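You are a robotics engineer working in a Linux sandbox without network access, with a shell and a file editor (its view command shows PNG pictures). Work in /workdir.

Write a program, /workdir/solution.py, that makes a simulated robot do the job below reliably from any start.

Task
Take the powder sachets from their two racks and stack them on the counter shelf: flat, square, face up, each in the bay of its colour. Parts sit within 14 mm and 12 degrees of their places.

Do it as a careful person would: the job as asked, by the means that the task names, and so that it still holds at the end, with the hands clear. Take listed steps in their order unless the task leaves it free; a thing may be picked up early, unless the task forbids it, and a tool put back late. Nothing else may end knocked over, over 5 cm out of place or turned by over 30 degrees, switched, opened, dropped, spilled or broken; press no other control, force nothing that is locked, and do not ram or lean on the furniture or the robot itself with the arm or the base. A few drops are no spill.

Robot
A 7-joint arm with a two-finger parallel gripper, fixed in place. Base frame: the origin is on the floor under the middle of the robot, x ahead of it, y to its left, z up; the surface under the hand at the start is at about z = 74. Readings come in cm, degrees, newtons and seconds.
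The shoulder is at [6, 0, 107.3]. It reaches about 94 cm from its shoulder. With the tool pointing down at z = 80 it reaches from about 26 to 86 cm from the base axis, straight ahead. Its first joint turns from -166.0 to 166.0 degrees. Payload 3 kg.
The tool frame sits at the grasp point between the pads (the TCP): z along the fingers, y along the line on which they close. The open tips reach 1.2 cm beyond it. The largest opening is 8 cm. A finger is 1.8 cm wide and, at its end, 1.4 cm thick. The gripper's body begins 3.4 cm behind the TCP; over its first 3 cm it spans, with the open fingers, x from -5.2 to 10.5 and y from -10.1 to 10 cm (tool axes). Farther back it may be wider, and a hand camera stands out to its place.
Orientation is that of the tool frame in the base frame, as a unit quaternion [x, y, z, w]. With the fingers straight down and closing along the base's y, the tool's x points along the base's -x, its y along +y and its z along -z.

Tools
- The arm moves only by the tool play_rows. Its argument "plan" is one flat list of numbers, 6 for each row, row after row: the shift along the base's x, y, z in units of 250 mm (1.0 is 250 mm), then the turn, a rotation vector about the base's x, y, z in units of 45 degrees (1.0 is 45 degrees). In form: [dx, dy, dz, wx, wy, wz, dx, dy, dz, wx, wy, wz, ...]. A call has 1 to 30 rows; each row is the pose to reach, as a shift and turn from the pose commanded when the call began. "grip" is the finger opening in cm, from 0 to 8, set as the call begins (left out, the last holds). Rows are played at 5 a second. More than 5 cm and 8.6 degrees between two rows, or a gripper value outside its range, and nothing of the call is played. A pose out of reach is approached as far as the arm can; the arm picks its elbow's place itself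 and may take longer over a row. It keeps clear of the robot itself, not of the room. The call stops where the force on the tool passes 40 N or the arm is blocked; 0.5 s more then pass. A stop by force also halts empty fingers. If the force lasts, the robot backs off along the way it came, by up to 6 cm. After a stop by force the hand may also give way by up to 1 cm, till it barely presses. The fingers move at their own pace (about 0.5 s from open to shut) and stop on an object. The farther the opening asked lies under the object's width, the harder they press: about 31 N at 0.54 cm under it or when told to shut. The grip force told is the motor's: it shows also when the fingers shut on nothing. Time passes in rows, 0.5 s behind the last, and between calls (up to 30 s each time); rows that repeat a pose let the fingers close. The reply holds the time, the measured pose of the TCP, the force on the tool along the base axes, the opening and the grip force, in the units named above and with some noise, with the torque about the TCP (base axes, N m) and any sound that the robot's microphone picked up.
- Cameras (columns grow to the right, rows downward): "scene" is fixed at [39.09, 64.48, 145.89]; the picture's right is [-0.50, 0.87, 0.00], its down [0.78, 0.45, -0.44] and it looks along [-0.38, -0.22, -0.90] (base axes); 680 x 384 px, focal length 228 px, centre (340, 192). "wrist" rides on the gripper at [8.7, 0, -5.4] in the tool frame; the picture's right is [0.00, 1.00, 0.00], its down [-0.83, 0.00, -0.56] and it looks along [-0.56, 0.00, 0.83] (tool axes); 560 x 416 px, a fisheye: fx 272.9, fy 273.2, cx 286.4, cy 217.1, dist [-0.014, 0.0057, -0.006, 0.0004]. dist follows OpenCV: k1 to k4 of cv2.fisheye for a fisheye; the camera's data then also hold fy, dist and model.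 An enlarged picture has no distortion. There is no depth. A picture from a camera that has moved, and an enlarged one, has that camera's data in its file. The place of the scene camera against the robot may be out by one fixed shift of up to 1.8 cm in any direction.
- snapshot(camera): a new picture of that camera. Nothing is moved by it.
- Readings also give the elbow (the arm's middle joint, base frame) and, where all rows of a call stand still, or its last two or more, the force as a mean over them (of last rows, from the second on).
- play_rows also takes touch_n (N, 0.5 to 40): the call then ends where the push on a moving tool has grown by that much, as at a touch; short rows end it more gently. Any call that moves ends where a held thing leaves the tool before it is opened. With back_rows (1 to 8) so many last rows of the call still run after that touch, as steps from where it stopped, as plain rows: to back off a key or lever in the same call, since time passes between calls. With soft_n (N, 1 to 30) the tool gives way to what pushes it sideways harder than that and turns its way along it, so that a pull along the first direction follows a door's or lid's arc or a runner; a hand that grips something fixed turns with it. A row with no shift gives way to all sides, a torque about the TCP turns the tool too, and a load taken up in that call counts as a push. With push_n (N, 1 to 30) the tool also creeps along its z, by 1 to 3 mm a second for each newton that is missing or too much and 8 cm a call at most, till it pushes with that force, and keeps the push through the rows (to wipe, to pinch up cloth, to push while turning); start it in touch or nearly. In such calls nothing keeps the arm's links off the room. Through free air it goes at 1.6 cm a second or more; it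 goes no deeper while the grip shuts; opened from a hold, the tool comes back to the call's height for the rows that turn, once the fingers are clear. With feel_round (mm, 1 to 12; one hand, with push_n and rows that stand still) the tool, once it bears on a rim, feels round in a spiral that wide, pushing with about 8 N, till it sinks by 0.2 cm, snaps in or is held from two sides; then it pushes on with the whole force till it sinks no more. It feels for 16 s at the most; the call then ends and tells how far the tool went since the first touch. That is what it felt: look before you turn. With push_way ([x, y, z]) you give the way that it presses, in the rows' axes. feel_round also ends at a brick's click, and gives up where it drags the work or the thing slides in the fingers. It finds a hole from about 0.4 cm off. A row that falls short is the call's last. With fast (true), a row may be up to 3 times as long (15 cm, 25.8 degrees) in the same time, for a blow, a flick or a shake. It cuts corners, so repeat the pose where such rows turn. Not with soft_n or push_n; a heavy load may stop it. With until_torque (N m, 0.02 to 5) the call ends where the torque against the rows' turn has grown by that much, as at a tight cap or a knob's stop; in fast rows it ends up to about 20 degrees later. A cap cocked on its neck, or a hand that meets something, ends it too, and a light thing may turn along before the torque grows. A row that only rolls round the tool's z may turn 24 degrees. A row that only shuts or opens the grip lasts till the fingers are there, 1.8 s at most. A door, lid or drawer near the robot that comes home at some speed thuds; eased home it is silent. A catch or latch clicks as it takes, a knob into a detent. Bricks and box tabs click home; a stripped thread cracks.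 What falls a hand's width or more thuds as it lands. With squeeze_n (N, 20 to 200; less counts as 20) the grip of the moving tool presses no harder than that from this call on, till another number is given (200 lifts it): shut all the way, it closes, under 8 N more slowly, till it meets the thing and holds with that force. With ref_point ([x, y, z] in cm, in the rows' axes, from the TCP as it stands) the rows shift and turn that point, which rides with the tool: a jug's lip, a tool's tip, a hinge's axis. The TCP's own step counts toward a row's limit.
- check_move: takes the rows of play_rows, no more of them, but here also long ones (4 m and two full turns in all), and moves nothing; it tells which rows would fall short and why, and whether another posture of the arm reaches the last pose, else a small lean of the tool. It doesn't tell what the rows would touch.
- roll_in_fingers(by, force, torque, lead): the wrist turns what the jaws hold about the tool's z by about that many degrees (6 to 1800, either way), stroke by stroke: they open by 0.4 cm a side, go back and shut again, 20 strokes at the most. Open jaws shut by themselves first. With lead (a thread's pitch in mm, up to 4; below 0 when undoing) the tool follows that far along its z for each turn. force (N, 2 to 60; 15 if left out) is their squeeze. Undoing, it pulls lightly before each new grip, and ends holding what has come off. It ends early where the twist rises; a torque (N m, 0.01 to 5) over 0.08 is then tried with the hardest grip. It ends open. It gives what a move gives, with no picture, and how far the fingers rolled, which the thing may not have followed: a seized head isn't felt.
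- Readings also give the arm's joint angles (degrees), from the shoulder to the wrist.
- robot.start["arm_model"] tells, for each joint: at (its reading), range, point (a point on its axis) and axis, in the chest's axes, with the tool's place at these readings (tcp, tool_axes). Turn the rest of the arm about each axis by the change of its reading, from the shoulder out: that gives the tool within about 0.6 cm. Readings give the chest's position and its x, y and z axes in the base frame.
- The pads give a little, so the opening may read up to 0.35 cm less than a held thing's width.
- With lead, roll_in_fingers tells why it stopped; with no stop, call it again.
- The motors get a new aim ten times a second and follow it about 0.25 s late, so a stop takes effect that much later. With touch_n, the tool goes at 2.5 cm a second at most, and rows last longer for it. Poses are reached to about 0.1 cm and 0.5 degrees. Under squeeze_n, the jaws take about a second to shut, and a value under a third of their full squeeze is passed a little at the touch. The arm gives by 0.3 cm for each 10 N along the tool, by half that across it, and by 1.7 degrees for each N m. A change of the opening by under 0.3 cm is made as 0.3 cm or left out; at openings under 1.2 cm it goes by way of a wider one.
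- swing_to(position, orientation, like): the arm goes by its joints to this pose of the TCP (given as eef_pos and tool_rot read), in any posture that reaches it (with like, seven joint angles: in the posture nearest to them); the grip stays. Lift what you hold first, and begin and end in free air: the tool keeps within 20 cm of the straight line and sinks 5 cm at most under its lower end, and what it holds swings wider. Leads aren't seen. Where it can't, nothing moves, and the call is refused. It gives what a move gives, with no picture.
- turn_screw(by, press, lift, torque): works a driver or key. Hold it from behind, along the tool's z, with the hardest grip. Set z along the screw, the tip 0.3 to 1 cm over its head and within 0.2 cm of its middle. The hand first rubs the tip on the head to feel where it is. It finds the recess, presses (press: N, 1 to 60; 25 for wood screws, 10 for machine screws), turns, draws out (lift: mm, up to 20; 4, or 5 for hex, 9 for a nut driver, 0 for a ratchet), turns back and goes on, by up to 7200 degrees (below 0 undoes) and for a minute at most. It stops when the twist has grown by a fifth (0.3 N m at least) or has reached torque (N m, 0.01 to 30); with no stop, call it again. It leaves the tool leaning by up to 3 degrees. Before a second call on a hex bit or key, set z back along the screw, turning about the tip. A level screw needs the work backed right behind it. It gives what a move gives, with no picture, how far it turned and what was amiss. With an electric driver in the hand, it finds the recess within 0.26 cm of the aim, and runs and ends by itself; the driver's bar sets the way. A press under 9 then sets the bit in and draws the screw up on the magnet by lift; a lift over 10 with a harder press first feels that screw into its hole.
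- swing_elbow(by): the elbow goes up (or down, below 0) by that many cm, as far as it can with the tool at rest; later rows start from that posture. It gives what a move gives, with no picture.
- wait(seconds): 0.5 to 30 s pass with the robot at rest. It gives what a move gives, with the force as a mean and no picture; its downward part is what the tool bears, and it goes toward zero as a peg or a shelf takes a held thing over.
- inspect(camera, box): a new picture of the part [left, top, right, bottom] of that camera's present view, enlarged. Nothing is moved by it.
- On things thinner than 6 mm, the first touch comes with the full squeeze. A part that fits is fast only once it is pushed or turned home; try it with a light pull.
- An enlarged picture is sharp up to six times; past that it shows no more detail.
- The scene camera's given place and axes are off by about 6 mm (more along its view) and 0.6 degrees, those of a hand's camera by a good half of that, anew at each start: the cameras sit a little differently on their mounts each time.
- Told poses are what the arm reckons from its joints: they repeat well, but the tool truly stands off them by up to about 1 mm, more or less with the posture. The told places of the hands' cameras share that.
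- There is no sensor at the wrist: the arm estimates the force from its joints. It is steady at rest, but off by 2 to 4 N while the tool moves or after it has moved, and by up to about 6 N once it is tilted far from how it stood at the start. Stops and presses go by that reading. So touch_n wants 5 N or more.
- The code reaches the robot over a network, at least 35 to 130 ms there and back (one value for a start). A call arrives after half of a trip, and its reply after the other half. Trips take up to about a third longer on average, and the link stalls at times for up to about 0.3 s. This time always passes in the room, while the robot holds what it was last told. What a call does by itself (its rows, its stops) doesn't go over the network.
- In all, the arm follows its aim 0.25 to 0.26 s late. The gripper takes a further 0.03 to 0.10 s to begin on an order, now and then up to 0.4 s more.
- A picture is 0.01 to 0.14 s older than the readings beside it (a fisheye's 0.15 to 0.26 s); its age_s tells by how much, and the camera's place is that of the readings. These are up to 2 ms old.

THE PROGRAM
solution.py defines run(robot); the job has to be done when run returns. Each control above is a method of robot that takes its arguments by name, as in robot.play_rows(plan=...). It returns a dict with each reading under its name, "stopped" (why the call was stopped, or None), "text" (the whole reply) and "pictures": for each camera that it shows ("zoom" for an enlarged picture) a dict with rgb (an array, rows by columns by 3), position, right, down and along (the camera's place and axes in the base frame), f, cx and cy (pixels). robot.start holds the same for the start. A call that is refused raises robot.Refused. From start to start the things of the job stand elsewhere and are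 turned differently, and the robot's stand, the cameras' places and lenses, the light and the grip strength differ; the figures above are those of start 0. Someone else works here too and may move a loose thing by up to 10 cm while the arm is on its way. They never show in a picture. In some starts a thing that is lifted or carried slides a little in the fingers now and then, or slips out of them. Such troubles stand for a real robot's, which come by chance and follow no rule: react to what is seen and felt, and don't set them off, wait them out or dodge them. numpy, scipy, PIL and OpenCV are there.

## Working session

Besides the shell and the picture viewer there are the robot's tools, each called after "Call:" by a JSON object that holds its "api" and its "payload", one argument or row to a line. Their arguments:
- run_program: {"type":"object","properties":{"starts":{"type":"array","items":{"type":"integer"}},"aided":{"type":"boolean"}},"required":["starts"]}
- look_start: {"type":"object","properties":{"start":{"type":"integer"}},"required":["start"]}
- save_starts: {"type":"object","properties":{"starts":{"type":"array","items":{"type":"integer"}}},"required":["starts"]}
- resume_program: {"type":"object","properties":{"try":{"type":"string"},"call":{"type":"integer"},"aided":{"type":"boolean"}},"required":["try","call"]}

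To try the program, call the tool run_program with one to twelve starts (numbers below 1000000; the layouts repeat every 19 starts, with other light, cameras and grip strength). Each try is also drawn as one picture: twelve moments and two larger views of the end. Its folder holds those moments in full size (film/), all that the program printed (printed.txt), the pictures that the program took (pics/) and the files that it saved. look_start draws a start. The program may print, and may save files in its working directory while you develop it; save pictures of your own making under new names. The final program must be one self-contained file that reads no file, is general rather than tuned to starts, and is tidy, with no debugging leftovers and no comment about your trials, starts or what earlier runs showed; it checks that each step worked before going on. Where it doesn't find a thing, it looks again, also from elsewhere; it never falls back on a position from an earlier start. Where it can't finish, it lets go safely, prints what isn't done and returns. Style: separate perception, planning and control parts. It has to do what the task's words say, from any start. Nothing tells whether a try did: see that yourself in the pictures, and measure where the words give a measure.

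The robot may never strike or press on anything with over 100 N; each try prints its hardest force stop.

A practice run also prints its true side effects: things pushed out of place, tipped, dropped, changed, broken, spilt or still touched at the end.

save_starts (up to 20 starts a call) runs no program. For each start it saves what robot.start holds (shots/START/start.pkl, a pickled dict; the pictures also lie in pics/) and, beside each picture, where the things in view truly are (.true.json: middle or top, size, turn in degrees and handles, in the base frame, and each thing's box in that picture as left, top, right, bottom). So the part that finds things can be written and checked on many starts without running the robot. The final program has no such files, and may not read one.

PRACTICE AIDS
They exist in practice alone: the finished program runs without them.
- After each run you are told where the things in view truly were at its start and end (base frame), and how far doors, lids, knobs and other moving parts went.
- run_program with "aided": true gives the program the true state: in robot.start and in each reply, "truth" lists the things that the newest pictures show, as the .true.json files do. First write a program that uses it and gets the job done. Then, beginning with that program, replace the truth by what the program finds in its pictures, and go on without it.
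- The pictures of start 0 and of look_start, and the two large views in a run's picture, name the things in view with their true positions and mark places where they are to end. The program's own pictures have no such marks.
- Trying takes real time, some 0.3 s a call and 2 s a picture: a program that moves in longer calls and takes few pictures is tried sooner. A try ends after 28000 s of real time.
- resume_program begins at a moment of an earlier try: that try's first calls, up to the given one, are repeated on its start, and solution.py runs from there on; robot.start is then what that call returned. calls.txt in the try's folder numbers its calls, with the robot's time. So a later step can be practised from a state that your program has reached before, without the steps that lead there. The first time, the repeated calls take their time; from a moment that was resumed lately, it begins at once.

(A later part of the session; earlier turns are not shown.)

```bash
cd /workdir; cat dev/sim.py; cat dev/s4.py; cat dev/x5.py; cat dev/res.sh
```

```text
# my own rough model of the workplace, from measured sizes; for trying plans quickly
exec(open('/workdir/dev/lib.py').read())
import mujoco, os
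LAYOUTS=pickle.load(open('/workdir/dev/layouts.pkl','rb'))
START=pickle.load(open('/workdir/shots/0/start.pkl','rb')); KIN=Kinematics(START)
PAR=dict(top=.3,mu=.28,pad=.65,mass=.07,heavy=.35,imp=10,tc=.004,edge=-22.,seam=.23,wood=.05,dt=.002,zeta=1)
def quat(R): return np.roll(Rotation.from_matrix(R).as_quat(),1)
def S(v): return ' '.join(f'{x:.6f}' for x in np.ravel(v))
def gbox(x,y,z,extra=''):
    r=np.array([x,y,z],float)/100; return f'<geom type="box" pos="{S(r.mean(1))}" size="{S(np.abs(np.diff(r))/2)}" {extra}/>'
def body(name,F,inner,free=True,extra=''): return f'<body name="{name}" pos="{S(F.origin/100)}" quat="{S(quat(F.axes))}" {extra}>{"<freejoint/>" if free else ""}{inner}</body>'
class Refused(Exception): pass
class World:
    Refused=Refused
    def __init__(s,shelf,racks,tool,stray,held=False,**par):
        P=s.P=dict(PAR,**par); s.shelf0=shelf; F=Frame.on_table(shelf.pose)
        v=[(a*7.75,b*4.8,c*P['seam']) for a in BOTH for b in BOTH for c in BOTH]+[(a*5.8,b*3.4,c*.72) for a in BOTH for b in BOTH for c in BOTH]
        s.verts=np.array(v)
        dv=[(x,y,z) for y in (-.3,.3) for x,z in ((-8.6,74.8),(-8.6,76.5),(1.7,84.3),(8.6,84.3),(8.6,74.8))]
        sach=f'<geom type="mesh" mesh="s" mass="{P["mass"]}" friction="{P["mu"]}" rgba=".9 .5 .1 1"/>'
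        w=f'friction="{P["wood"]}"'; m=lambda k:f'mass="{k}" {w}'
        sh=gbox((-9.2,9.2),(-18.3,18.3),(74,74.8),m(P["heavy"]*.5))+gbox((-9.2,-8.6),(-18.3,18.3),(74.8,76.5),m(P["heavy"]*.04))+gbox((8.6,9.2),(-18.3,18.3),(74.8,85),m(P["heavy"]*.22))
        sh+=''.join(f'<geom type="mesh" mesh="d" pos="0 {y/100} 0" {m(P['heavy']*.06)}/>' for y in (-18,-6,6,18))
        B=[body('table',F,gbox((P['edge'],60),(-150,55),(70,74),f'friction="{P["top"]}"'),False),body('shelf',F,sh)]
        for i,r in enumerate(racks):
            g=''.join(gbox(x,(-8.15,8.15),(74,79.5),w) for x in r.blocks())+gbox((-16.3,16.3),(-8.15,8.15),(74,74.5),w)
            g+=''.join(f'<geom type="mesh" mesh="s" pos="{r.slot_x(k)/100} 0 .793" xyaxes="0 1 0 0 0 1" friction="{P["mu"]}"/>' for k in r.filled())
            B.append(body(f'rack{i}',Frame.on_table(r.pose),g,False))
        rnd=np.random.default_rng(P.get('seed',0)); s.stack=[]
        for b in range(3):
            for k in range(shelf.counts[b]):
                f=Frame(F.to_base((P['topx'] if 'topx' in P and b==1 and k==shelf.counts[b]-1 else rnd.normal(0,.3),shelf.bay_y(b)-.6+rnd.normal(0,.15),74.8+.72+1.44*k)),F.axes)
                free=k>=shelf.counts[b]-P.get('loose',2); s.stack.append((b,k))
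                if free: B.append(body(f'k{b}{k}',f,sach))
                else: sh+=sach.replace('type=',f'pos="{S(F.to_local(f.origin)/100)}" type=')
        B[1]=body('shelf',F,sh)
        B.append(body('stray',stray,sach))
        fing=''
        for i,sg in enumerate((1,-1)):
            g=gbox((-.85,.85),(0,sg*.3),(-.6,1.26),f'mass=".01" friction="{P["pad"]} .02" condim="4" contype="2" conaffinity="1"')
            g+=gbox((-.9,.9),(sg*.08,sg*1.4),(-.6,1.2),'mass=".02" friction=".1" contype="2" conaffinity="1"')+gbox((-1,1),(sg*.1,sg*2.5),(-3.4,-.6),'mass=".02" friction=".1" contype="2" conaffinity="1"')
            fing+=f'<body name="f{i}" gravcomp="1"><joint name="f{i}" type="slide" axis="0 {sg} 0" range="0 .04" damping="40" armature=".3"/>{g}</body>'
        hand=gbox((-3.2,3.2),(-10.1,10.1),(-10,-3.4),'mass="1" friction=".1" contype="2" conaffinity="1"')+gbox((-5.2,11.3),(-1.8,1.8),(-10.7,-5.7),'mass=".1" friction=".1" contype="2" conaffinity="1"')+fing
        B.append(body('hand',tool,hand,extra='gravcomp="1"'))
        xml=f'''<mujoco><option timestep="{P['dt']}" cone="elliptic" impratio="{P['imp']}" integrator="implicitfast"/>
<default><geom solref="{P['tc']} {P['zeta']}" solimp=".95 .99 .001"/></default>
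<asset><mesh name="s" vertex="{S(np.array(v)/100)}"/><mesh name="d" vertex="{S(np.array(dv)/100)}"/></asset>
<worldbody><geom type="plane" size="3 3 1"/>{''.join(B)}</worldbody>
<equality><joint joint1="f0" joint2="f1" solref=".004 1"/></equality>
<actuator><position joint="f0" kp="6000" forcerange="-35 35"/><position joint="f1" kp="6000" forcerange="-35 35"/></actuator></mujoco>'''
        s.m=mujoco.MjModel.from_xml_string(xml); s.d=mujoco.MjData(s.m); s.hb=s.m.body('hand').id
        a=s.m.jnt_dofadr[s.m.body('hand').jntadr[0]]; s.hv=slice(a,a+6); s.m.dof_armature[a:a+3]=3; s.m.dof_armature[a+3:a+6]=.1
        s.m.dof_damping[a:a+3]=300; s.m.dof_damping[a+3:a+6]=3
        s.fq=[s.m.joint(f'f{i}').qposadr[0] for i in (0,1)]
        s.cmd=s.aim=tool; s.want=0 if held else 8; s.open=1.4 if held else 8; s.d.qpos[s.fq]=s.open/200; s.q=KIN.posture(tool)
        s.force=np.zeros(3); s.peak=0; s.watch=None; s.drop_at=None; s.n=0
        mujoco.mj_forward(s.m,s.d)
        if held:
            s.m.opt.gravity[2]=0; s.tick(tool,8); s.m.opt.gravity[2]=-9.81
        s.tick(tool,5); s.start=dict(START,**s.reading())
    def frame(s,name): b=s.d.body(name); return Frame(b.xpos*100,b.xmat.reshape(3,3).copy())
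    def pose(s,name='shelf'):
        f=s.frame(name); return np.array([*f.origin[:2],np.degrees(np.arctan2(f.axes[1,0],f.axes[0,0]))])
    def tick(s,goal,n):
        """n times 20 ms toward the goal; the aim lags"""
        c0=s.cmd; d=s.d; rv=np.radians(c0.turn_to(goal)); R0=Rotation.from_matrix(c0.axes); ns=int(round(.02/s.P['dt']))
        ap=s.aim.origin/100; aq=quat(s.aim.axes); e=np.zeros(3); q0=quat(c0.axes); loc=c0.axes.T@rv
        for k in range(n):
            p=(c0.origin+(goal.origin-c0.origin)*(k+1)/n)/100; q=q0.copy(); mujoco.mju_quatIntegrate(q,loc,(k+1)/n)
            if s.drop_at is not None and d.time>=s.drop_at: s.slipping=d.time+.35; s.drop_at=None
            want=1.8 if d.time<getattr(s,'slipping',-1) else s.want
            s.open+=np.clip(want-s.open,-.32,.32); d.ctrl[:]=s.open/200
            for j in range(2):
                ap=ap+(p-ap)*.06; mujoco.mju_subQuat(e,q,aq); mujoco.mju_quatIntegrate(aq,e,.06)
                s.force=5000*(d.xpos[s.hb]-ap); mujoco.mju_subQuat(e,aq,d.xquat[s.hb])
                d.qfrc_applied[s.hv]=(*-s.force,*(34*e)); mujoco.mj_step(s.m,d,ns//2)
        s.cmd=goal; s.aim=Frame(ap*100,Rotation.from_quat(np.roll(aq,-1)).as_matrix())
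        s.force=s.force+300*d.qvel[s.hv][:3]; s.peak=max(s.peak,np.linalg.norm(s.force))
        if s.watch: s.watch(s)
    def reading(s,stopped=None):
        t=s.frame('hand'); q=KIN.posture(t) if not s.P.get('nokin') else None
        if q is not None: s.q=q
        return {'eef_pos':t.origin,'tool_rot':Rotation.from_matrix(t.axes).as_quat(),'finger_gap':max(0,s.d.qpos[s.fq].sum()*100),'grip_force':abs(s.d.actuator_force[0]),'force':s.force,'stopped':stopped,'joint angles':s.q}
    def gripped(s): return s.want==0 and s.d.qpos[s.fq].sum()*100>.3 and s.open<.1
    def play_rows(s,plan,grip=None,touch_n=None,fast=False,squeeze_n=None,push_n=None,**kw):
        if squeeze_n: s.m.actuator_forcerange[:]=np.array([-1,1])*min(35,squeeze_n*1.1)
        if grip is not None: s.want=grip
        c0=s.cmd; stop=None; creep=0; held=s.gripped() and abs(s.d.actuator_force[0])>8; s.n+=1
        for row in np.reshape(plan,(-1,6)):
            if push_n: creep+=np.clip(.02*(push_n+s.force@s.cmd.axes[:,2]),-.3,.3)
            goal=Frame(c0.origin+25*row[:3]+creep*c0.axes[:,2],turn(row[3:],45)@c0.axes); a=s.cmd
            parts=max(2,int(np.linalg.norm(goal.origin-a.origin)/.25+.999)) if touch_n else 2
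            for k in range(parts):
                s.tick(a.toward(goal,(k+1)/parts),5)
                if np.linalg.norm(s.force)>(touch_n or 40): stop='force'
                if held and s.d.qpos[s.fq].sum()*100<.2: stop='left'
                if stop: break
            if stop: break
        if stop=='force': s.tick(s.cmd,3); s.cmd=s.aim=s.frame('hand')
        s.tick(s.cmd,30)
        return s.reading(stop)
    def swing_to(s,position,orientation,like):
        goal=Frame(np.array(position),Rotation.from_quat(orientation).as_matrix())
        if s.gripped(): s.tick(goal,150); s.tick(goal,30)
        else:
            a=s.m.jnt_qposadr[s.m.body('hand').jntadr[0]]; s.d.qpos[a:a+7]=(*goal.origin/100,*quat(goal.axes)); s.d.qvel[s.hv]=0; s.cmd=s.aim=goal; mujoco.mj_forward(s.m,s.d); s.tick(goal,3)
        return s.reading()
    def local(s,name='stray'):
        sh=Shelf(s.pose()); f=s.frame(name); c,yaw,slope=in_shelf(sh,f); return c,yaw,slope,int(np.sign(f.axes[2,2]))
    def say(s,name='stray'):
        c,yaw,slope,up=s.local(name); return f'{c.round(1)} y{yaw:.0f} s{slope:.0f} {"up" if up>0 else "dn"}'
def scene(layout,counts,left=None):
    L=LAYOUTS[layout]; shelf=Shelf(np.array(L['shelf']['pose']),L['shelf']['colours'],list(counts))
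    racks=[Rack(np.array(x['pose']),1-2*i,[Sachet(*y) for y in x['slots']]) for i,x in enumerate(L['racks'])]
    return shelf,racks
def lying(shelf,x,y,yaw,z=TABLE+.7,down=False):
    F=Frame.on_table(shelf.pose); return Frame(F.to_base((x,y,z)),F.axes@turn(UP,yaw)@turn((1,0,0),180*down))
class TrueSurvey(Survey):
    """the survey, told from the model with some noise"""
    def __init__(s,arm,w,shelf,racks,rnd): s.arm,s.w,s.shelf,s.racks,s.rnd=arm,w,shelf,racks,rnd; s.err=rnd.normal(0,(.06,.06,.1))
    def update(s,view,thing):
        if thing is s.shelf: thing.pose=s.w.pose()+s.err
        return True
    def confirm(s,thing):
        b=thing.pose; s.update(None,thing)
        if apart(b,thing.pose): raise Setback('moved')
    def approach(s,thing,place): s.arm.swing(place); s.confirm(thing)
    def find_stray(s,colour,spot):
        s.update(None,s.shelf); f=s.w.frame('stray')
        if f.origin[2]<70: return None
        return Frame(f.origin+s.rnd.normal(0,(.2,.2,.2)),turn(s.rnd.normal(0,2.,3),1)@f.axes)
    def seek(s,bay,spot):
        r=s.find_stray(0,0)
        if r is None: raise Lost('gone')
        return r
    def stack_grown(s,bay):
        s.update(None,s.shelf)
        c,yaw,slope,up=s.w.local(); return up>0 and slope<8 and abs(yaw)<15 and abs(c[0])<3 and abs(c[1]-s.shelf.bay_y(bay))<2 and abs(c[2]-s.shelf.level(bay)-.6)<1
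def make_job(w,shelf,racks,seed=0,cls=None):
    job=(cls or Job)(w); job.arm.look=lambda:None; job.survey=TrueSurvey(job.arm,w,shelf,racks,np.random.default_rng(seed)); job.in_order=job.count_in=lambda b:True; job.take=lambda r,k:(_ for _ in ()).throw(Lost('in slot: fine'))
    return job
# drops on a route, then the program's rescue, in my own model
__name__='x'; exec(open('/workdir/dev/s2.py').read()); __name__='__main__'
NOTE=[]
for nm in ('plan_pinch','plan_drag'):
    if nm in globals():
        def wrap_(f,nm=nm):
            def g(*a):
                g.depth=getattr(wrap_,'d',0); wrap_.d=g.depth+1
                try: r=f(*a)
                finally: wrap_.d-=1
                if r and not wrap_.d: NOTE.append(dict(pinch='P',drag='drag')[nm[5:]]+(f'{np.degrees(np.arcsin(abs(r.place.axes[:,2]@a[0].axes[:,2]))):.0f}{"LS"[r.hold.span>10]}{r.hold.depth:.0f}' if hasattr(r,'cost') else ''))
                return r
            return g
        globals()[nm]=wrap_(globals()[nm])
_S=Setback
class Setback(_S):
    def __init__(s,m): super().__init__(m); NOTE.append('!'+next((v for k,v in (('come up','miss'),('way to it','met'),('too flat',''),('get at it','NOPLAN'),('found again','GONE'),('again and','AGAIN')) if k in m),m[-12:].replace(' ','_')))
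def setup(name,seed,**par):
    rnd=np.random.default_rng(seed); shelf,racks,r,k,bay,face=state(rnd); F=Frame.on_table(shelf.pose)
    s=F.to_local(Frame.on_table(r.pose).to_base((r.slot_x(k),0,0))); ry=r.pose[2]-shelf.pose[2]
    y0=ry+(0 if face>0 else 180); P=rows(ROUTES[name](s[0],s[1],y0,shelf.bay_y(bay),shelf,bay,r.side))
    w=World(shelf,racks,downward((35,15,110),30),lying(shelf,40,0,0),loose=2,mu=rnd.uniform(.25,.33),seed=seed,**par)
    b=w.m.body('stray'); a=w.m.jnt_qposadr[b.jntadr[0]]; v=w.m.jnt_dofadr[b.jntadr[0]]
    t=rnd.random()*(len(P)-1); i=int(t); p=P[i]+(P[i+1]-P[i])*(t-i); vel=(P[i+1]-P[i])*5
    R=F.axes@turn(UP,p[3])@np.array([[0,0,1],[1,0,0],[0,1,0]])@turn(rnd.normal(0,1.,3),1)
    w.d.qpos[a:a+7]=(*F.to_base((p[0],p[1],p[2]+4.8))/100,*quat(R)); w.d.qvel[v:v+6]=(*(F.axes@vel[:3]/100),*(R.T@UP*np.radians(vel[3])+rnd.normal(0,.4,3)))
    w.tick(w.cmd,100); return w,shelf,racks,bay,(len(P)-1)*.2
def rescue(a):
    name,seed,only=a; w,shelf,racks,bay,T=setup(name,seed); k=kind(w,shelf,racks); first=w.say(); NOTE.clear(); t=time.time()
    if only and k not in only: return None
    job=make_job(w,shelf,racks,seed); c0=list(shelf.counts)
    lay=job.lay; job.lay=lambda b,h:(lambda r:(NOTE.append('laid' if r else 'fell'),r)[1])(lay(b,h))
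    try: job.make_good(bay); ok=True
    except (_S,Lost) as e: ok=False; NOTE.append('!'+str(e)[-14:].replace(' ','_'))
    return dict(seed=seed,kind=k,ok=ok,T=T,txt=f'{seed} {k} k{c0} b{bay} {first} -> {w.say()} F{w.peak:.0f} '+' '.join(NOTE),peak=w.peak,cpu=time.time()-t,n=len(NOTE))
if __name__=='__main__':
    name=sys.argv[1]; seeds=eval(sys.argv[2]); only=sys.argv[3].split(',') if len(sys.argv)>3 else None
    with Pool(2) as p: R=[r for r in p.imap_unordered(rescue,[(name,s,only) for s in seeds]) if r]
    R.sort(key=lambda r:(r['kind'],r['seed'])); open('/tmp/s4.txt','w').write('\n'.join(('ok   ' if r['ok'] else 'FAIL ')+r['txt'] for r in R)+'\n')
    print(name,'lost time %.3f'%np.mean([r['T']*(not r['ok']) for r in R]),'of %.2f'%np.mean([r['T'] for r in R]),'peak',round(max(r['peak'] for r in R)),'cpu %.1f'%np.mean([r['cpu'] for r in R]),'|',*[f"{k} {sum(r['ok'] for r in R if r['kind']==k)}/{n}" for k,n in sorted(Counter(r['kind'] for r in R).items())])
# drops on the way, then the rescue
import random
class Arm(Arm):
    left = 1e9; armed = False; dropped = False
    def move(arm, *goals, **o):
        if not (o.get('fast') and arm.armed): return super().move(*goals, **o)
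        arm.armed = False; path = [arm.tool]
        for goal in goals:
            last = path[-1]; n = int(max(np.linalg.norm(goal.origin - last.origin) / 5, np.linalg.norm(last.turn_to(goal)) / 20)) + 1
            path += [last.toward(goal, (k + 1) / n) for k in range(n)]
        if arm.left >= len(path) - 1:
            arm.left -= len(path) - 1; return super().move(*goals, **o)
        k = int(arm.left); arm.left = arm.rnd.uniform(0, GAP); arm.dropped = True; o.update(step=5.5, spin=21)
        super().move(*path[1:k + 1], **o)
        at = sl(arm.tool.origin); yaw = np.degrees(np.arctan2(arm.tool.axes[1, 0], arm.tool.axes[0, 0])) - JOB[0].shelf.pose[2]
        super().move(*path[k + 1:], grip=1.7, **o); arm.grip(2.3)
        LOG('DROP', JOB[0].now, JOB[0].shelf.counts, f'{k}/{len(path) - 1}', at, 'yaw', round(wrap(2 * yaw) / 2), 'call', arm.robot.n)
        return False
GAP = 50
class Job(Job):
    drops = 0; bad = set()
    def transfer(s, rack, slot, bay):
        if s.drops >= 7 or bay in s.bad: return
        s.now = s.shelf.colours[bay]; s.arm.armed = True; s.arm.dropped = False
        try: super().transfer(rack, slot, bay)
        except (Setback, Lost) as e:
            s.bad.add(bay); LOG('RESULT FAIL', e); s.drops += 1; raise
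        if s.arm.dropped: s.drops += 1; LOG('RESULT ok')
    def work(s):
        s.arm.rnd = random.Random(SEED + s.arm.state['eef_pos'][0] + s.arm.state['eef_pos'][1]); s.arm.left = s.arm.rnd.uniform(0, GAP)
        s.survey.find_shelf()
        for side in (1, -1): s.survey.find_rack(side)
        s.empty_racks()
        s.survey.racks = []
SEED = 0
#!/bin/sh
# rescue digest
for d in /workdir/runs/$1_start${2:-*}; do echo "== $d"; awk '/^DROP/{on=1} /^RESULT/{print; on=0} on' $d/out.txt | grep -E '^(DROP|RESULT|fit_stray|plan_|stack_grown|!!)|   !!|stopped' | grep -v 'plan_.* none' | sed -E 's/^fit_stray [0-9] ([-0-9.]+) \[[^]]*\]/  fit \1/; s/np.float64//g; s/(\.[0-9])[0-9]+/\1/g; s/Hold\(face=/(/; s/ +/ /g; s/ #([0-9]+) .* q \[.*\] (stopped.*)/ #\1 \2/' | cut -c1-${3:-130}; done
```

```bash
cd /workdir; cat dev/falls.py | head -40; grep -l "left the\|no longer\|leaves\|slipped" runs/*/out.txt | wc -l; sed -n '/^== transfer/h; /#18[0-3] /p' runs/069_start35/out.txt | cut -c1-260; grep -B8 -A3 '#34[0-9] play.*stopped' runs/069_start41/out.txt | cut -c1-220 | head -30
```

```text
exec(open('/workdir/dev/lib.py').read())
import re,os
for d in sorted(glob.glob('/workdir/runs/0*_start*')):
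    if not os.path.exists(d+'/out.txt') or 'calibrate' not in open(d+'/out.txt').read() or d.split('/')[-1][:3]<sys.argv[1]: continue
    L=open(d+'/out.txt').read().split('\n'); F=None; cur=''; nt=0; ev=[]
    for i,l in enumerate(L):
        if l.startswith('calibrate'):
            p=[float(x) for x in re.search(r'\[(.*?)\]',l).group(1).split()]; F=Frame.on_table(p)
        if l.startswith('== transfer'): cur=l[16:].split(' drawn')[0]; nt+=1
        m=re.match(r'\s+#(\d+) (\w+) (\S+) \[(.*?)\] F .* g (\S+) (\S+) q',l)
        if m:
            g,f=float(m.group(5)),float(m.group(6)); held=0.5<g<1.6 and f>8
            if i and globals().get('was') and g<0.3:
                c=F.to_local(eval('['+m.group(4)+']'))
                if c[2]>92 or abs(c[1])<19: ev.append(f'#{m.group(1)} {m.group(2)} {cur} at {c.round(0)}')
                else: ev.append('lift')
            was=held
    print(d.split('/')[-1],nt,'; '.join(ev))
37
   #180 swing 305.2 [51.36, 28.9, 102.98] F [2.3, 0.0, -1.3] g 2.3 0.0 q [38, 1, -6, 124, 0, 56, -103] 
   #182 pic
   #183 swing 309.6 [51.33, 40.25, 103.04] F [1.2, -0.2, -2.2] g 2.3 0.2 q [38, 12, 4, 109, -1, 59, -183] 
```

```bash
cd /workdir; python3 dev/falls.py 030 | cut -c1-230; cat dev/s2.py
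```

```text
045_start0 12 #64 play_ right rack 6 2 [1, 0, 0] at [  0. -14.  89.]
045_start1 11 
045_start10 13 
045_start2 10 lift
045_start5 12 
045_start6 15 
045_start7 12 
045_start8 12 
046_start11 13 lift
046_start13 8 
046_start14 7 #525 play_ right rack 7 1 [1, 3, 1] at [  5. -12.  95.]
046_start3 11 
046_start4 12 
046_start9 12 
056_start1 14 
056_start11 17 lift
056_start14 15 #500 play_ right rack 0 2 [6, 6, 2] at [  3. -20.  94.]
056_start3 8 
056_start5 13 lift; lift
056_start8 12 
064_start12 10 
064_start2 9 #303 play_ left rack 1 1 [2, 2, 2] at [-11.   1.  92.]
064_start5 10 lift; lift
064_start9 15 
069_start31 18 
069_start32 18 
069_start33 18 lift; lift; lift; lift; lift
069_start34 18 #45 play_ left rack 6 0 [0, 0, 0] at [-0. 10. 90.]; lift; lift; lift
069_start35 13 #48 play_ left rack 6 0 [0, 0, 0] at [ 0. 10. 91.]; #166 play_ left rack 8 1 [3, 0, 3] at [-0. -2. 96.]
069_start36 18 lift; lift
069_start37 18 
069_start38 18 lift; lift
069_start39 18 
069_start40 18 lift
069_start41 19 #328 play_ right rack 8 0 [3, 6, 6] at [  3. -19.  94.]
069_start42 18 
exec(open('/workdir/dev/sim.py').read())
from collections import Counter
from multiprocessing import Pool
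def kind(w,shelf,racks):
    (x,y,z),yaw,slope,up=w.local(); f=w.frame('stray')
    if z<70: return 'floor'
    top=f.to_base(w.verts)[:,2].max()
    if x>9.2 and abs(y)<24 and (slope<30 or top<82): return 'behind'
    if slope>30: return 'steep'
    for r in racks:
        l=Frame.on_table(r.pose).to_local(f.origin)
        if abs(l[0])<17 and abs(l[1])<9.5 and z>79: return 'racktop'
    if abs(x)<3 and abs(y)<15 and abs(yaw)<25 and slope<15 and z<shelf.level(shelf.bay_at(y))+1.6: return 'bayflat'
    if z<75.2: return 'counter' if x<0 else 'behind'
    if z<77.6 and x<-9: return 'onlip'
    return 'tilted'
def state(rnd):
    """a random moment of a job"""
    lay=int(rnd.choice(list(LAYOUTS))); shelf,racks=scene(lay,(0,0,0)); order=[]
    order=sorted([(r,k,shelf.colours.index(r.slots[k].colour)) for r in racks for k in reversed(range(9))],key=lambda w:-w[0].side*shelf.bay_y(w[2]))
    n=rnd.integers(18)
    for r,k,bay in order[:n]: r.slots[k]=None; shelf.counts[bay]+=1
    r,k,bay=order[n]; face=r.slots[k].facing; r.slots[k]=None
    return shelf,racks,r,k,bay,face
def rows(poses,step=5.,spin=20.):
    P=[poses[0]]
    for g in poses[1:]:
        a=P[-1]; n=int(max(np.linalg.norm((g-a)[:3])/step,abs(g-a)[3]/spin))+1; P+=[a+(g-a)*(k+1)/n for k in range(n)]
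    return np.array(P)
def trial(a):
    name,seed=a; rnd=np.random.default_rng(seed); shelf,racks,r,k,bay,face=state(rnd); F=Frame.on_table(shelf.pose)
    s=F.to_local(Frame.on_table(r.pose).to_base((r.slot_x(k),0,0))); ry=r.pose[2]-shelf.pose[2]
    # yaw of the face normal: ends at +90 (face toward +y) ; long axis is 90 from it
    y0=ry+(0 if face>0 else 180); P=rows(ROUTES[name](s[0],s[1],y0,shelf.bay_y(bay),shelf,bay,r.side)); out=[]
    w=World(shelf,racks,downward((30,0,130),0),lying(shelf,40,0,0),loose=1,nokin=1,mu=rnd.uniform(.25,.35),seed=seed,**EXTRA); q0=w.d.qpos.copy()
    b=w.m.body('stray'); a=w.m.jnt_qposadr[b.jntadr[0]]; v=w.m.jnt_dofadr[b.jntadr[0]]; N=4
    for t in (np.arange(N)+rnd.random(N))/N*(len(P)-1):
        i=int(t); p=P[i]+(P[i+1]-P[i])*(t-i); vel=(P[i+1]-P[i])*5*SPEED
        R=F.axes@turn(UP,p[3])@np.array([[0,0,1],[1,0,0],[0,1,0]])@turn(rnd.normal(0,1.,3),1)
        if len(p)>4: R=R@turn((1,0,0),p[4])
        w.d.qpos[:]=q0; w.d.qvel[:]=0; w.d.qpos[a:a+7]=(*F.to_base((p[0],p[1],p[2]+4.8))/100,*quat(R))
        w.d.qvel[v:v+6]=(*(F.axes@vel[:3]/100),*(R.T@UP*np.radians(vel[3])+rnd.normal(0,.4,3)))
        mujoco.mj_step(w.m,w.d,700); out.append((kind(w,shelf,racks),(len(P)-1)*.2/N,p,w.local()))
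    return out
SPEED=1; EXTRA={}
def end(y0,side=1): return y0+wrap(90-y0)-(360 if side<0 and y0>90 else 0)*np.sign(wrap(90-y0))
def A(*p): return [np.array(x,float) for x in p]
def report(names,n=150):
    with Pool(2) as pool:
        for name in names:
            R=[x for o in pool.map(trial,[(name,s) for s in range(n)]) for x in o]; C=Counter()
            for k,wt,*_ in R: C[k]+=wt/n
            print(f'{name:14s} T {sum(C.values()):.1f} bad {sum(C[k] for k in ("floor","behind","counter")):.2f} |',*[f'{k} {C[k]:.2f}' for k in ('floor','behind','counter','onlip','racktop','tilted','bayflat','steep')],flush=True)
            pickle.dump(R,open(f'/tmp/drop_{name}.pkl','wb'))
ROUTES={}
def route(name,f): ROUTES[name]=f
route('diag',lambda x,y,a,by,sh,b,sd:A((x,y,88.4,a),(0,by-3,88.4,end(a,sd))))
route('aligned',lambda x,y,a,by,sh,b,sd:A((x,y,88.4,a),(0,y-3*sd,88.4,end(a,sd)),(0,by-3,88.4,end(a,sd))))
route("R",lambda x,y,a,by,sh,b,sd,xl=2.5,z=86.4:A((x,y,z,a),(xl,y-3*sd,z,a),(xl,12*sd,z,end(a,sd)),(xl,by-1.5,z,end(a,sd)),(0,by-1.5,88,end(a,sd))))
for xl in (1,2.5,4):
  for z in (86,88.4):
    for yt in (26,20,12):
      route(f'L{xl}_{z}_{yt}',lambda x,y,a,by,sh,b,sd,xl=xl,z=z,yt=yt:A((x,y,z,a),(xl,yt*sd,z,end(a,sd)),(xl,by-3,z,end(a,sd))))
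      if z==86: route(f'R{xl}_{z}_{yt}',lambda x,y,a,by,sh,b,sd,xl=xl,z=z,yt=yt:A((x,y,z,a),(xl,y-3*sd,z,a),(xl,yt*sd,z,end(a,sd)),(xl,by-3,z,end(a,sd))))
if __name__=='__main__': report(sys.argv[1:] or list(ROUTES))
```

```bash
cd /workdir; grep -n -i -A32 'def plan_scoop' src_v9/40_plan.py; grep -n -A22 'def scoop' src_v9/60_job.py; grep -n -i 'scoop' src_v9/*.py | head -20; ls runs/069_start35/ runs/069_start35/film; sed -n '/#166 /,/#186 /p' runs/069_start35/out.txt | cut -c1-200; grep -B3 '#166 ' runs/069_start35/out.txt | cut -c1-200
```

```text
362:def plan_scoop(shelf, stray, relief, kinematics):
363-    """The way to take up a stray that lies flat and lengthwise on a stack, or None."""
364-    (x, y, z), yaw, slope = in_shelf(shelf, stray)
365-    bay = shelf.bay_at(y)
366-    in_bay = abs(x) < BAY_DEEP and abs(y - shelf.bay_y(bay)) < 3 and abs(yaw) < 35
367-    if not in_bay or not shelf.counts[bay] or z > min(shelf.level(bay) + 2.5, WALL_TOP - 0.7) or slope > 15:
368-        return None
369-    for lean, side in product((20.0, 15.0), BOTH):
370-        scoop = Scoop(shelf, stray, side, lean)
371-        if passable([scoop.pushing[0], *scoop.raising[::4], scoop.raising[-1]], body_points(), relief, kinematics):
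372-            return scoop
373-    return None
374-
375-
376-def astride_wall(pose, bay):
377-    """The tool ready to pinch the top of the back wall of a shelf that stands at this pose."""
378-    return downward(Frame.on_table(pose).to_base((BAY_DEEP + WALL / 2, Shelf.bay_y(bay), BACK_TOP + 0.5)), pose[2] + 90)
379-
380-
381-def plan_draw_back(shelf):
382-    """Where to pinch a shelf that has been shoved, and where to draw it to; None while the shove is small."""
383-    ways = [(astride_wall(shelf.pose, bay), astride_wall(shelf.pose - shelf.shoved, bay)) for bay in range(BAYS)]
384-    off = [np.linalg.norm(there.origin - here.origin) for here, there in ways]
385-    return ways[BAYS // 2 if min(off) > 0.6 * max(off) else np.argmax(off)] if max(off) > 2.5 else None
386-
387-
338:    def scoop_up(self, scoop):
339-        arm, (first, *pushing) = self.arm, scoop.pushing
340-        if not self.reach_down(first, WIDE_OPENING) or not arm.move(*pushing, step=0.4, spin=2.0, touch_n=12):
341-            raise Setback("the fingers met something on their way to it")
342-        arm.move(*scoop.raising, step=0.8)
343-        return self.lift_stray(scoop.hold)
344-
345-    def push_along(self, path):
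346-        if self.reach_down(path[0], 0):
347-            self.arm.move(*path[1:], step=0.5, touch_n=8)
348-        self.arm.move(self.arm.tool.toward(path[0], 0.2))
349-
350-    def draw_back(self, here, there):
351-        if self.reach_down(here, PICK_OPENING):
352-            self.arm.grip(0)
353-            self.arm.move(there, step=0.3, touch_n=20)
354-
355-    def take_up(self, stray, colour, tried):
356-        """Take up a stray as its place allows; gives the hold on it, or None if it was only pushed to a better place."""
357-        kinematics, relief = self.arm.kinematics, self.survey.relief_round(stray.origin)
358-        for rack in self.survey.racks:
359-            if found := in_slot(rack, stray, colour):
360-                slot, rack.slots[slot] = found
src_v9/40_plan.py:310:class Scoop:
src_v9/40_plan.py:362:def plan_scoop(shelf, stray, relief, kinematics):
src_v9/40_plan.py:370:        scoop = Scoop(shelf, stray, side, lean)
src_v9/40_plan.py:371:        if passable([scoop.pushing[0], *scoop.raising[::4], scoop.raising[-1]], body_points(), relief, kinematics):
src_v9/40_plan.py:372:            return scoop
src_v9/60_job.py:338:    def scoop_up(self, scoop):
src_v9/60_job.py:339:        arm, (first, *pushing) = self.arm, scoop.pushing
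src_v9/60_job.py:342:        arm.move(*scoop.raising, step=0.8)
src_v9/60_job.py:343:        return self.lift_stray(scoop.hold)
src_v9/60_job.py:365:        if scoop := plan_scoop(self.shelf, stray, relief, kinematics):
src_v9/60_job.py:366:            return self.scoop_up(scoop)
src_v9/60_job.py:435:        # A sachet that falls on another can be scooped up; on a bay's bare floor it lies sunk behind the lip.
runs/069_start35/:
calls.txt
film
film.png
log.pkl
out.txt
pics
printed.txt
solution.py

runs/069_start35/film:
00_0s.png
01_32s.png
02_57s.png
03_81s.png
04_107s.png
05_134s.png
06_178s.png
07_228s.png
08_295s.png
09_380s.png
10_475s.png
11_582s.png
   #166 play_ 272.2 [45.74, 34.51, 96.01] F [3.4, -0.3, -1.9] g 0.0 21.6 q [42, 5, 2, 130, -22, 47, -165] stopped in row 14: the held thing left the tool; the commanded pose is
   #167 play_ 273.8 [45.73, 34.52, 96.01] F [3.4, -0.3, -1.5] g 2.3 0.1 q [42, 5, 2, 130, -22, 47, -165] 
   #168 swing 278.4 [44.33, 35.88, 101.55] F [1.3, 1.6, -2.5] g 2.3 0.0 q [41, 0, 2, 128, 0, 52, -2] 
   #170 pic
best_fit the shelf 0.679 [44.33 35.94 45.32] [ 0.02  0.04 -0.07]
   #171 swing 284.5 [44.33, 35.88, 101.48] F [1.1, 0.2, -2.0] g 2.3 0.1 q [39, 0, 4, 128, 0, 53, -182] 
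   #173 pic
best_fit the shelf 0.731 [44.36 36.   45.41] [0.03 0.07 0.09]
match_band 1 0 73.35 0.368 [-0.17  2.5   1.5 ]
match_band 1 0 72.77 0.364 [-0.17  2.6   1.5 ]
match_band 1 0 74.22 0.367 [-0.06  2.4   1.5 ]
stack_grown False
   #174 swing 295.2 [40.02, 40.12, 102.99] F [2.5, -0.8, -0.8] g 2.3 0.0 q [38, -1, 12, 126, 0, 55, 94] 
   #176 pic
   #177 swing 300.2 [40.07, 28.83, 103.03] F [1.0, -0.1, -1.0] g 2.3 0.0 q [38, -15, 2, 141, 1, 53, -6] 
   #179 pic
   #180 swing 305.2 [51.36, 28.9, 102.98] F [2.3, 0.0, -1.3] g 2.3 0.0 q [38, 1, -6, 124, 0, 56, -103] 
   #182 pic
   #183 swing 309.6 [51.33, 40.25, 103.04] F [1.2, -0.2, -2.2] g 2.3 0.2 q [38, 12, 4, 109, -1, 59, -183] 
   #185 pic
fit_stray 4 0.87 [44.59 35.41 75.43] [-0.26 -0.58 75.43] 1.767 0.948 down
plan_pinch none
plan_drag none
!! SETBACK it fell and lies where the fingers can't get at it
   #186 swing 321.2 [35.8, 44.42, 101.49] F [1.6, 1.0, -2.0] g 2.3 0.1 q [51, 1, 5, 126, 0, 53, 11] 
   #163 play_ 266.5 [32.79, 70.85, 82.05] F [1.7, -0.4, -0.5] g 1.24 30.3 q [67, 56, 3, 69, -3, 55, -71] 
   #164 pic
   #165 play_ 268.9 [32.71, 70.88, 94.34] F [2.2, 1.1, -1.9] g 1.22 30.8 q [68, 46, 2, 68, -2, 66, -72] 
   #166 play_ 272.2 [45.74, 34.51, 96.01] F [3.4, -0.3, -1.9] g 0.0 21.6 q [42, 5, 2, 130, -22, 47, -165] stopped in row 14: the held thing left the tool; the commanded pose is
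```

```bash
cd /workdir; sed -n 310,360p src_v9/40_plan.py; grep -E '^   #(1[5-6][0-9]) ' runs/069_start31/out.txt | cut -c1-75 | head -16; sed -n '/^== transfer/,$p' runs/069_start31/out.txt | head -22 | cut -c1-90
```

```text
class Scoop:
    """A way to take up a stray that lies flat on a stack: one pad of the open tool raises it against the back wall.

    The edge holds on the pad by friction alone, so the way keeps cutting into the wall, and the light shelf
    gives by about a centimetre.
    """
    FIRST_LEAN, SINK = 15.0, 0.8

    def __init__(self, shelf, stray, side, lean):
        (x, y, _), yaw, _ = in_shelf(shelf, stray)
        bay = shelf.bay_at(y)
        self.shelf, self.side, self.lean, self.level, self.y = shelf, side, lean, shelf.level(bay), shelf.bay_y(bay)
        low, high = self.level + LOW, max(self.level + 0.25, LIP_TOP + 0.55)
        middles = [(np.array([x, y, 0]) - 1.5 * heading(yaw), yaw)]
        middles += [(np.array([self.touching(angle), self.y, 0]), angle) for angle in np.linspace(yaw, 0, 5)]
        self.pushing = [self.pad(middle - LENGTH / 2 * heading(angle) + high * UP, self.FIRST_LEAN, angle) for middle, angle in middles]
        self.pushing.append(self.pad((BAY_DEEP - LENGTH, self.y, low), self.FIRST_LEAN))
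        self.raising = [self.bearing(slope, self.level + THICK / 2 - low) for slope in np.r_[0:16:2.5, 20:66 - lean:5]]
        self.raising.append(self.in_line())
        face = np.sign(stray.axes[2, 2] * self.raising[-1].axes[:, 1] @ heading(shelf.pose[2]))
        self.hold = Hold(face, LENGTH, offset=np.clip(y - self.y, -0.6, 0.6) * self.raising[-1].axes[:, 0] @ heading(shelf.pose[2] + 90), doubt=1.5)

    @staticmethod
    def touching(yaw):
        """The x of the sachet's middle as it meets the wall at that angle."""
        return BAY_DEEP - np.abs(heading(yaw)) @ (LENGTH / 2, WIDTH / 2, 0)

    def leaning(self, lean, yaw=0.0):
        """The axes of the tool as it leans away from the wall, and its directions toward the wall and to the wrist."""
        leaning = turn(UP, self.shelf.pose[2] + yaw) @ turn((0, 1, 0), -lean)
        return leaning @ downward(UP, 90 * self.side).axes, leaning[:, 0], leaning[:, 2]

    def pad(self, point, lean, yaw=0.0, depth=0.0):
        """The tool with the near finger's pad at a point in the shelf's frame, `depth` from its tip."""
        axes, ahead, back = self.leaning(lean, yaw)
        return Frame(Frame.on_table(self.shelf.pose).to_base(point) + WIDE_OPENING / 2 * ahead + (TIP - depth) * back, axes)

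    def bearing(self, slope, depth):
        """The tool as it bears the near edge; once the sachet is steep, that edge slides up the pad."""
        sin, cos = np.sin(np.radians(slope)), np.cos(np.radians(slope))
        x = BAY_DEEP + np.interp(slope, (0, 10, 45), (0.2, 0.75, 1.7)) - LENGTH * cos
        z = self.level + LENGTH * sin + max(THICK / 2 - BEVEL * sin, -self.SINK)
        return self.pad((x, self.y, z), np.interp(slope, (7, 20), (self.FIRST_LEAN, self.lean)),
                        depth=np.interp(slope + self.lean, (58, 75), (depth, 2.5)))

    def in_line(self):
        axes, _, back = self.leaning(self.lean)
        foot = Frame.on_table(self.shelf.pose).to_base((BAY_DEEP + 1.0, self.y, self.level - self.SINK))
        return Frame(foot + (LENGTH - PINCH) * back, axes)
LOW = 0.05

   #150 pic
   #151 swing 243.3 [60.5, 39.04, 96.0] F [-0.8, -0.3, 0.5] g 4.15 0.1 q [3
   #153 pic
   #154 play_ 245.3 [60.4, 39.22, 90.05] F [0.4, -0.3, 0.7] g 2.25 0.1 q [3
   #155 play_ 248.6 [60.49, 39.19, 83.32] F [0.3, 0.4, 0.4] g 2.25 0.1 q [3
   #156 play_ 250.6 [60.45, 39.29, 82.13] F [0.5, -0.2, 0.7] g 1.65 0.0 q [
   #157 play_ 252.1 [60.45, 39.29, 82.13] F [0.1, -0.2, 1.1] g 1.23 30.1 q 
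   #158 pic
   #159 play_ 254.6 [60.4, 39.26, 94.28] F [0.1, 0.3, 0.1] g 1.23 30.0 q [3
   #160 play_ 257.9 [46.5, 7.18, 95.97] F [0.2, 0.4, 0.6] g 1.23 29.8 q [17
   #161 pic
   #162 play_ 259.9 [46.53, 7.19, 85.82] F [-0.6, 0.2, 1.2] g 1.23 30.6 q [
   #163 play_ 262.5 [46.47, 6.47, 83.64] F [0.0, 0.2, 0.0] g 1.23 30.1 q [1
   #164 play_ 264.0 [46.49, 6.5, 83.59] F [-0.2, 0.1, 0.3] g 2.35 0.1 q [15
   #165 play_ 266.0 [46.46, 8.21, 82.9] F [-0.4, 0.2, 0.3] g 2.35 0.2 q [6,
   #166 play_ 268.1 [46.53, 10.35, 82.52] F [0.0, 0.0, 1.3] g 4.25 0.1 q [8
== transfer the left rack 6 0 [0, 0, 0] drawn 0.0
   #37 swing 47.4 [53.86, 40.72, 96.03] F [-1.1, 0.5, -0.1] g 8.0 0.1 q [41, 20, 0, 108, 0
   #39 pic
best_fit the left rack 0.717 [ 47.03  42.37 -13.2 ] [-0.    0.1   0.08]
   #40 play_ 49.9 [53.81, 40.71, 90.08] F [-1.3, 0.4, 1.0] g 2.34 0.0 q [40, 26, 0, 110, 0
   #41 play_ 53.2 [53.89, 40.8, 83.28] F [-0.1, -0.2, 1.1] g 2.34 0.0 q [40, 33, 1, 109, 0
   #42 play_ 55.3 [53.78, 40.76, 82.09] F [-0.2, 0.3, 0.4] g 1.74 0.0 q [40, 34, 1, 109, -
   #43 play_ 56.9 [53.79, 40.75, 82.13] F [0.2, -0.9, 1.8] g 1.23 29.8 q [40, 34, 1, 109, 
   #44 pic
   #45 play_ 59.3 [53.78, 40.83, 94.25] F [-0.2, 0.0, 0.3] g 1.23 30.8 q [39, 22, 2, 108, 
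   #46 play_ 62.1 [46.5, 19.17, 96.01] F [-0.1, -0.3, -0.1] g 1.23 30.0 q [24, -3, 6, 139,
   #47 pic
best_fit the shelf 0.792 [46.39  9.05 -0.11] [-0.06 -0.02  0.17]
   #48 play_ 64.2 [46.45, 19.16, 85.78] F [-0.6, 0.1, 0.9] g 1.23 30.1 q [28, 10, 0, 142, 
   #49 play_ 66.8 [46.39, 18.7, 83.6] F [-0.5, 0.3, 0.1] g 1.23 30.0 q [28, 13, 0, 142, -2
stood 0.0
   #50 play_ 68.3 [46.42, 18.66, 83.61] F [-0.8, 0.5, 0.7] g 2.35 0.1 q [28, 13, 0, 142, -
   #51 play_ 70.3 [46.32, 20.19, 82.87] F [-0.3, 1.4, -0.3] g 2.35 0.6 q [19, 12, 7, 146, 
   #52 play_ 72.4 [46.47, 22.42, 82.54] F [-0.7, -0.9, -0.4] g 4.25 0.2 q [20, 14, 8, 144,
   #53 play_ 74.2 [46.42, 22.37, 99.52] F [-0.5, 0.4, 0.0] g 4.25 0.0 q [19, -9, 10, 141, 
   #55 pic
best_fit the shelf 0.915 [46.38  9.03 -0.28] [-0.01 -0.03 -0.17]
```

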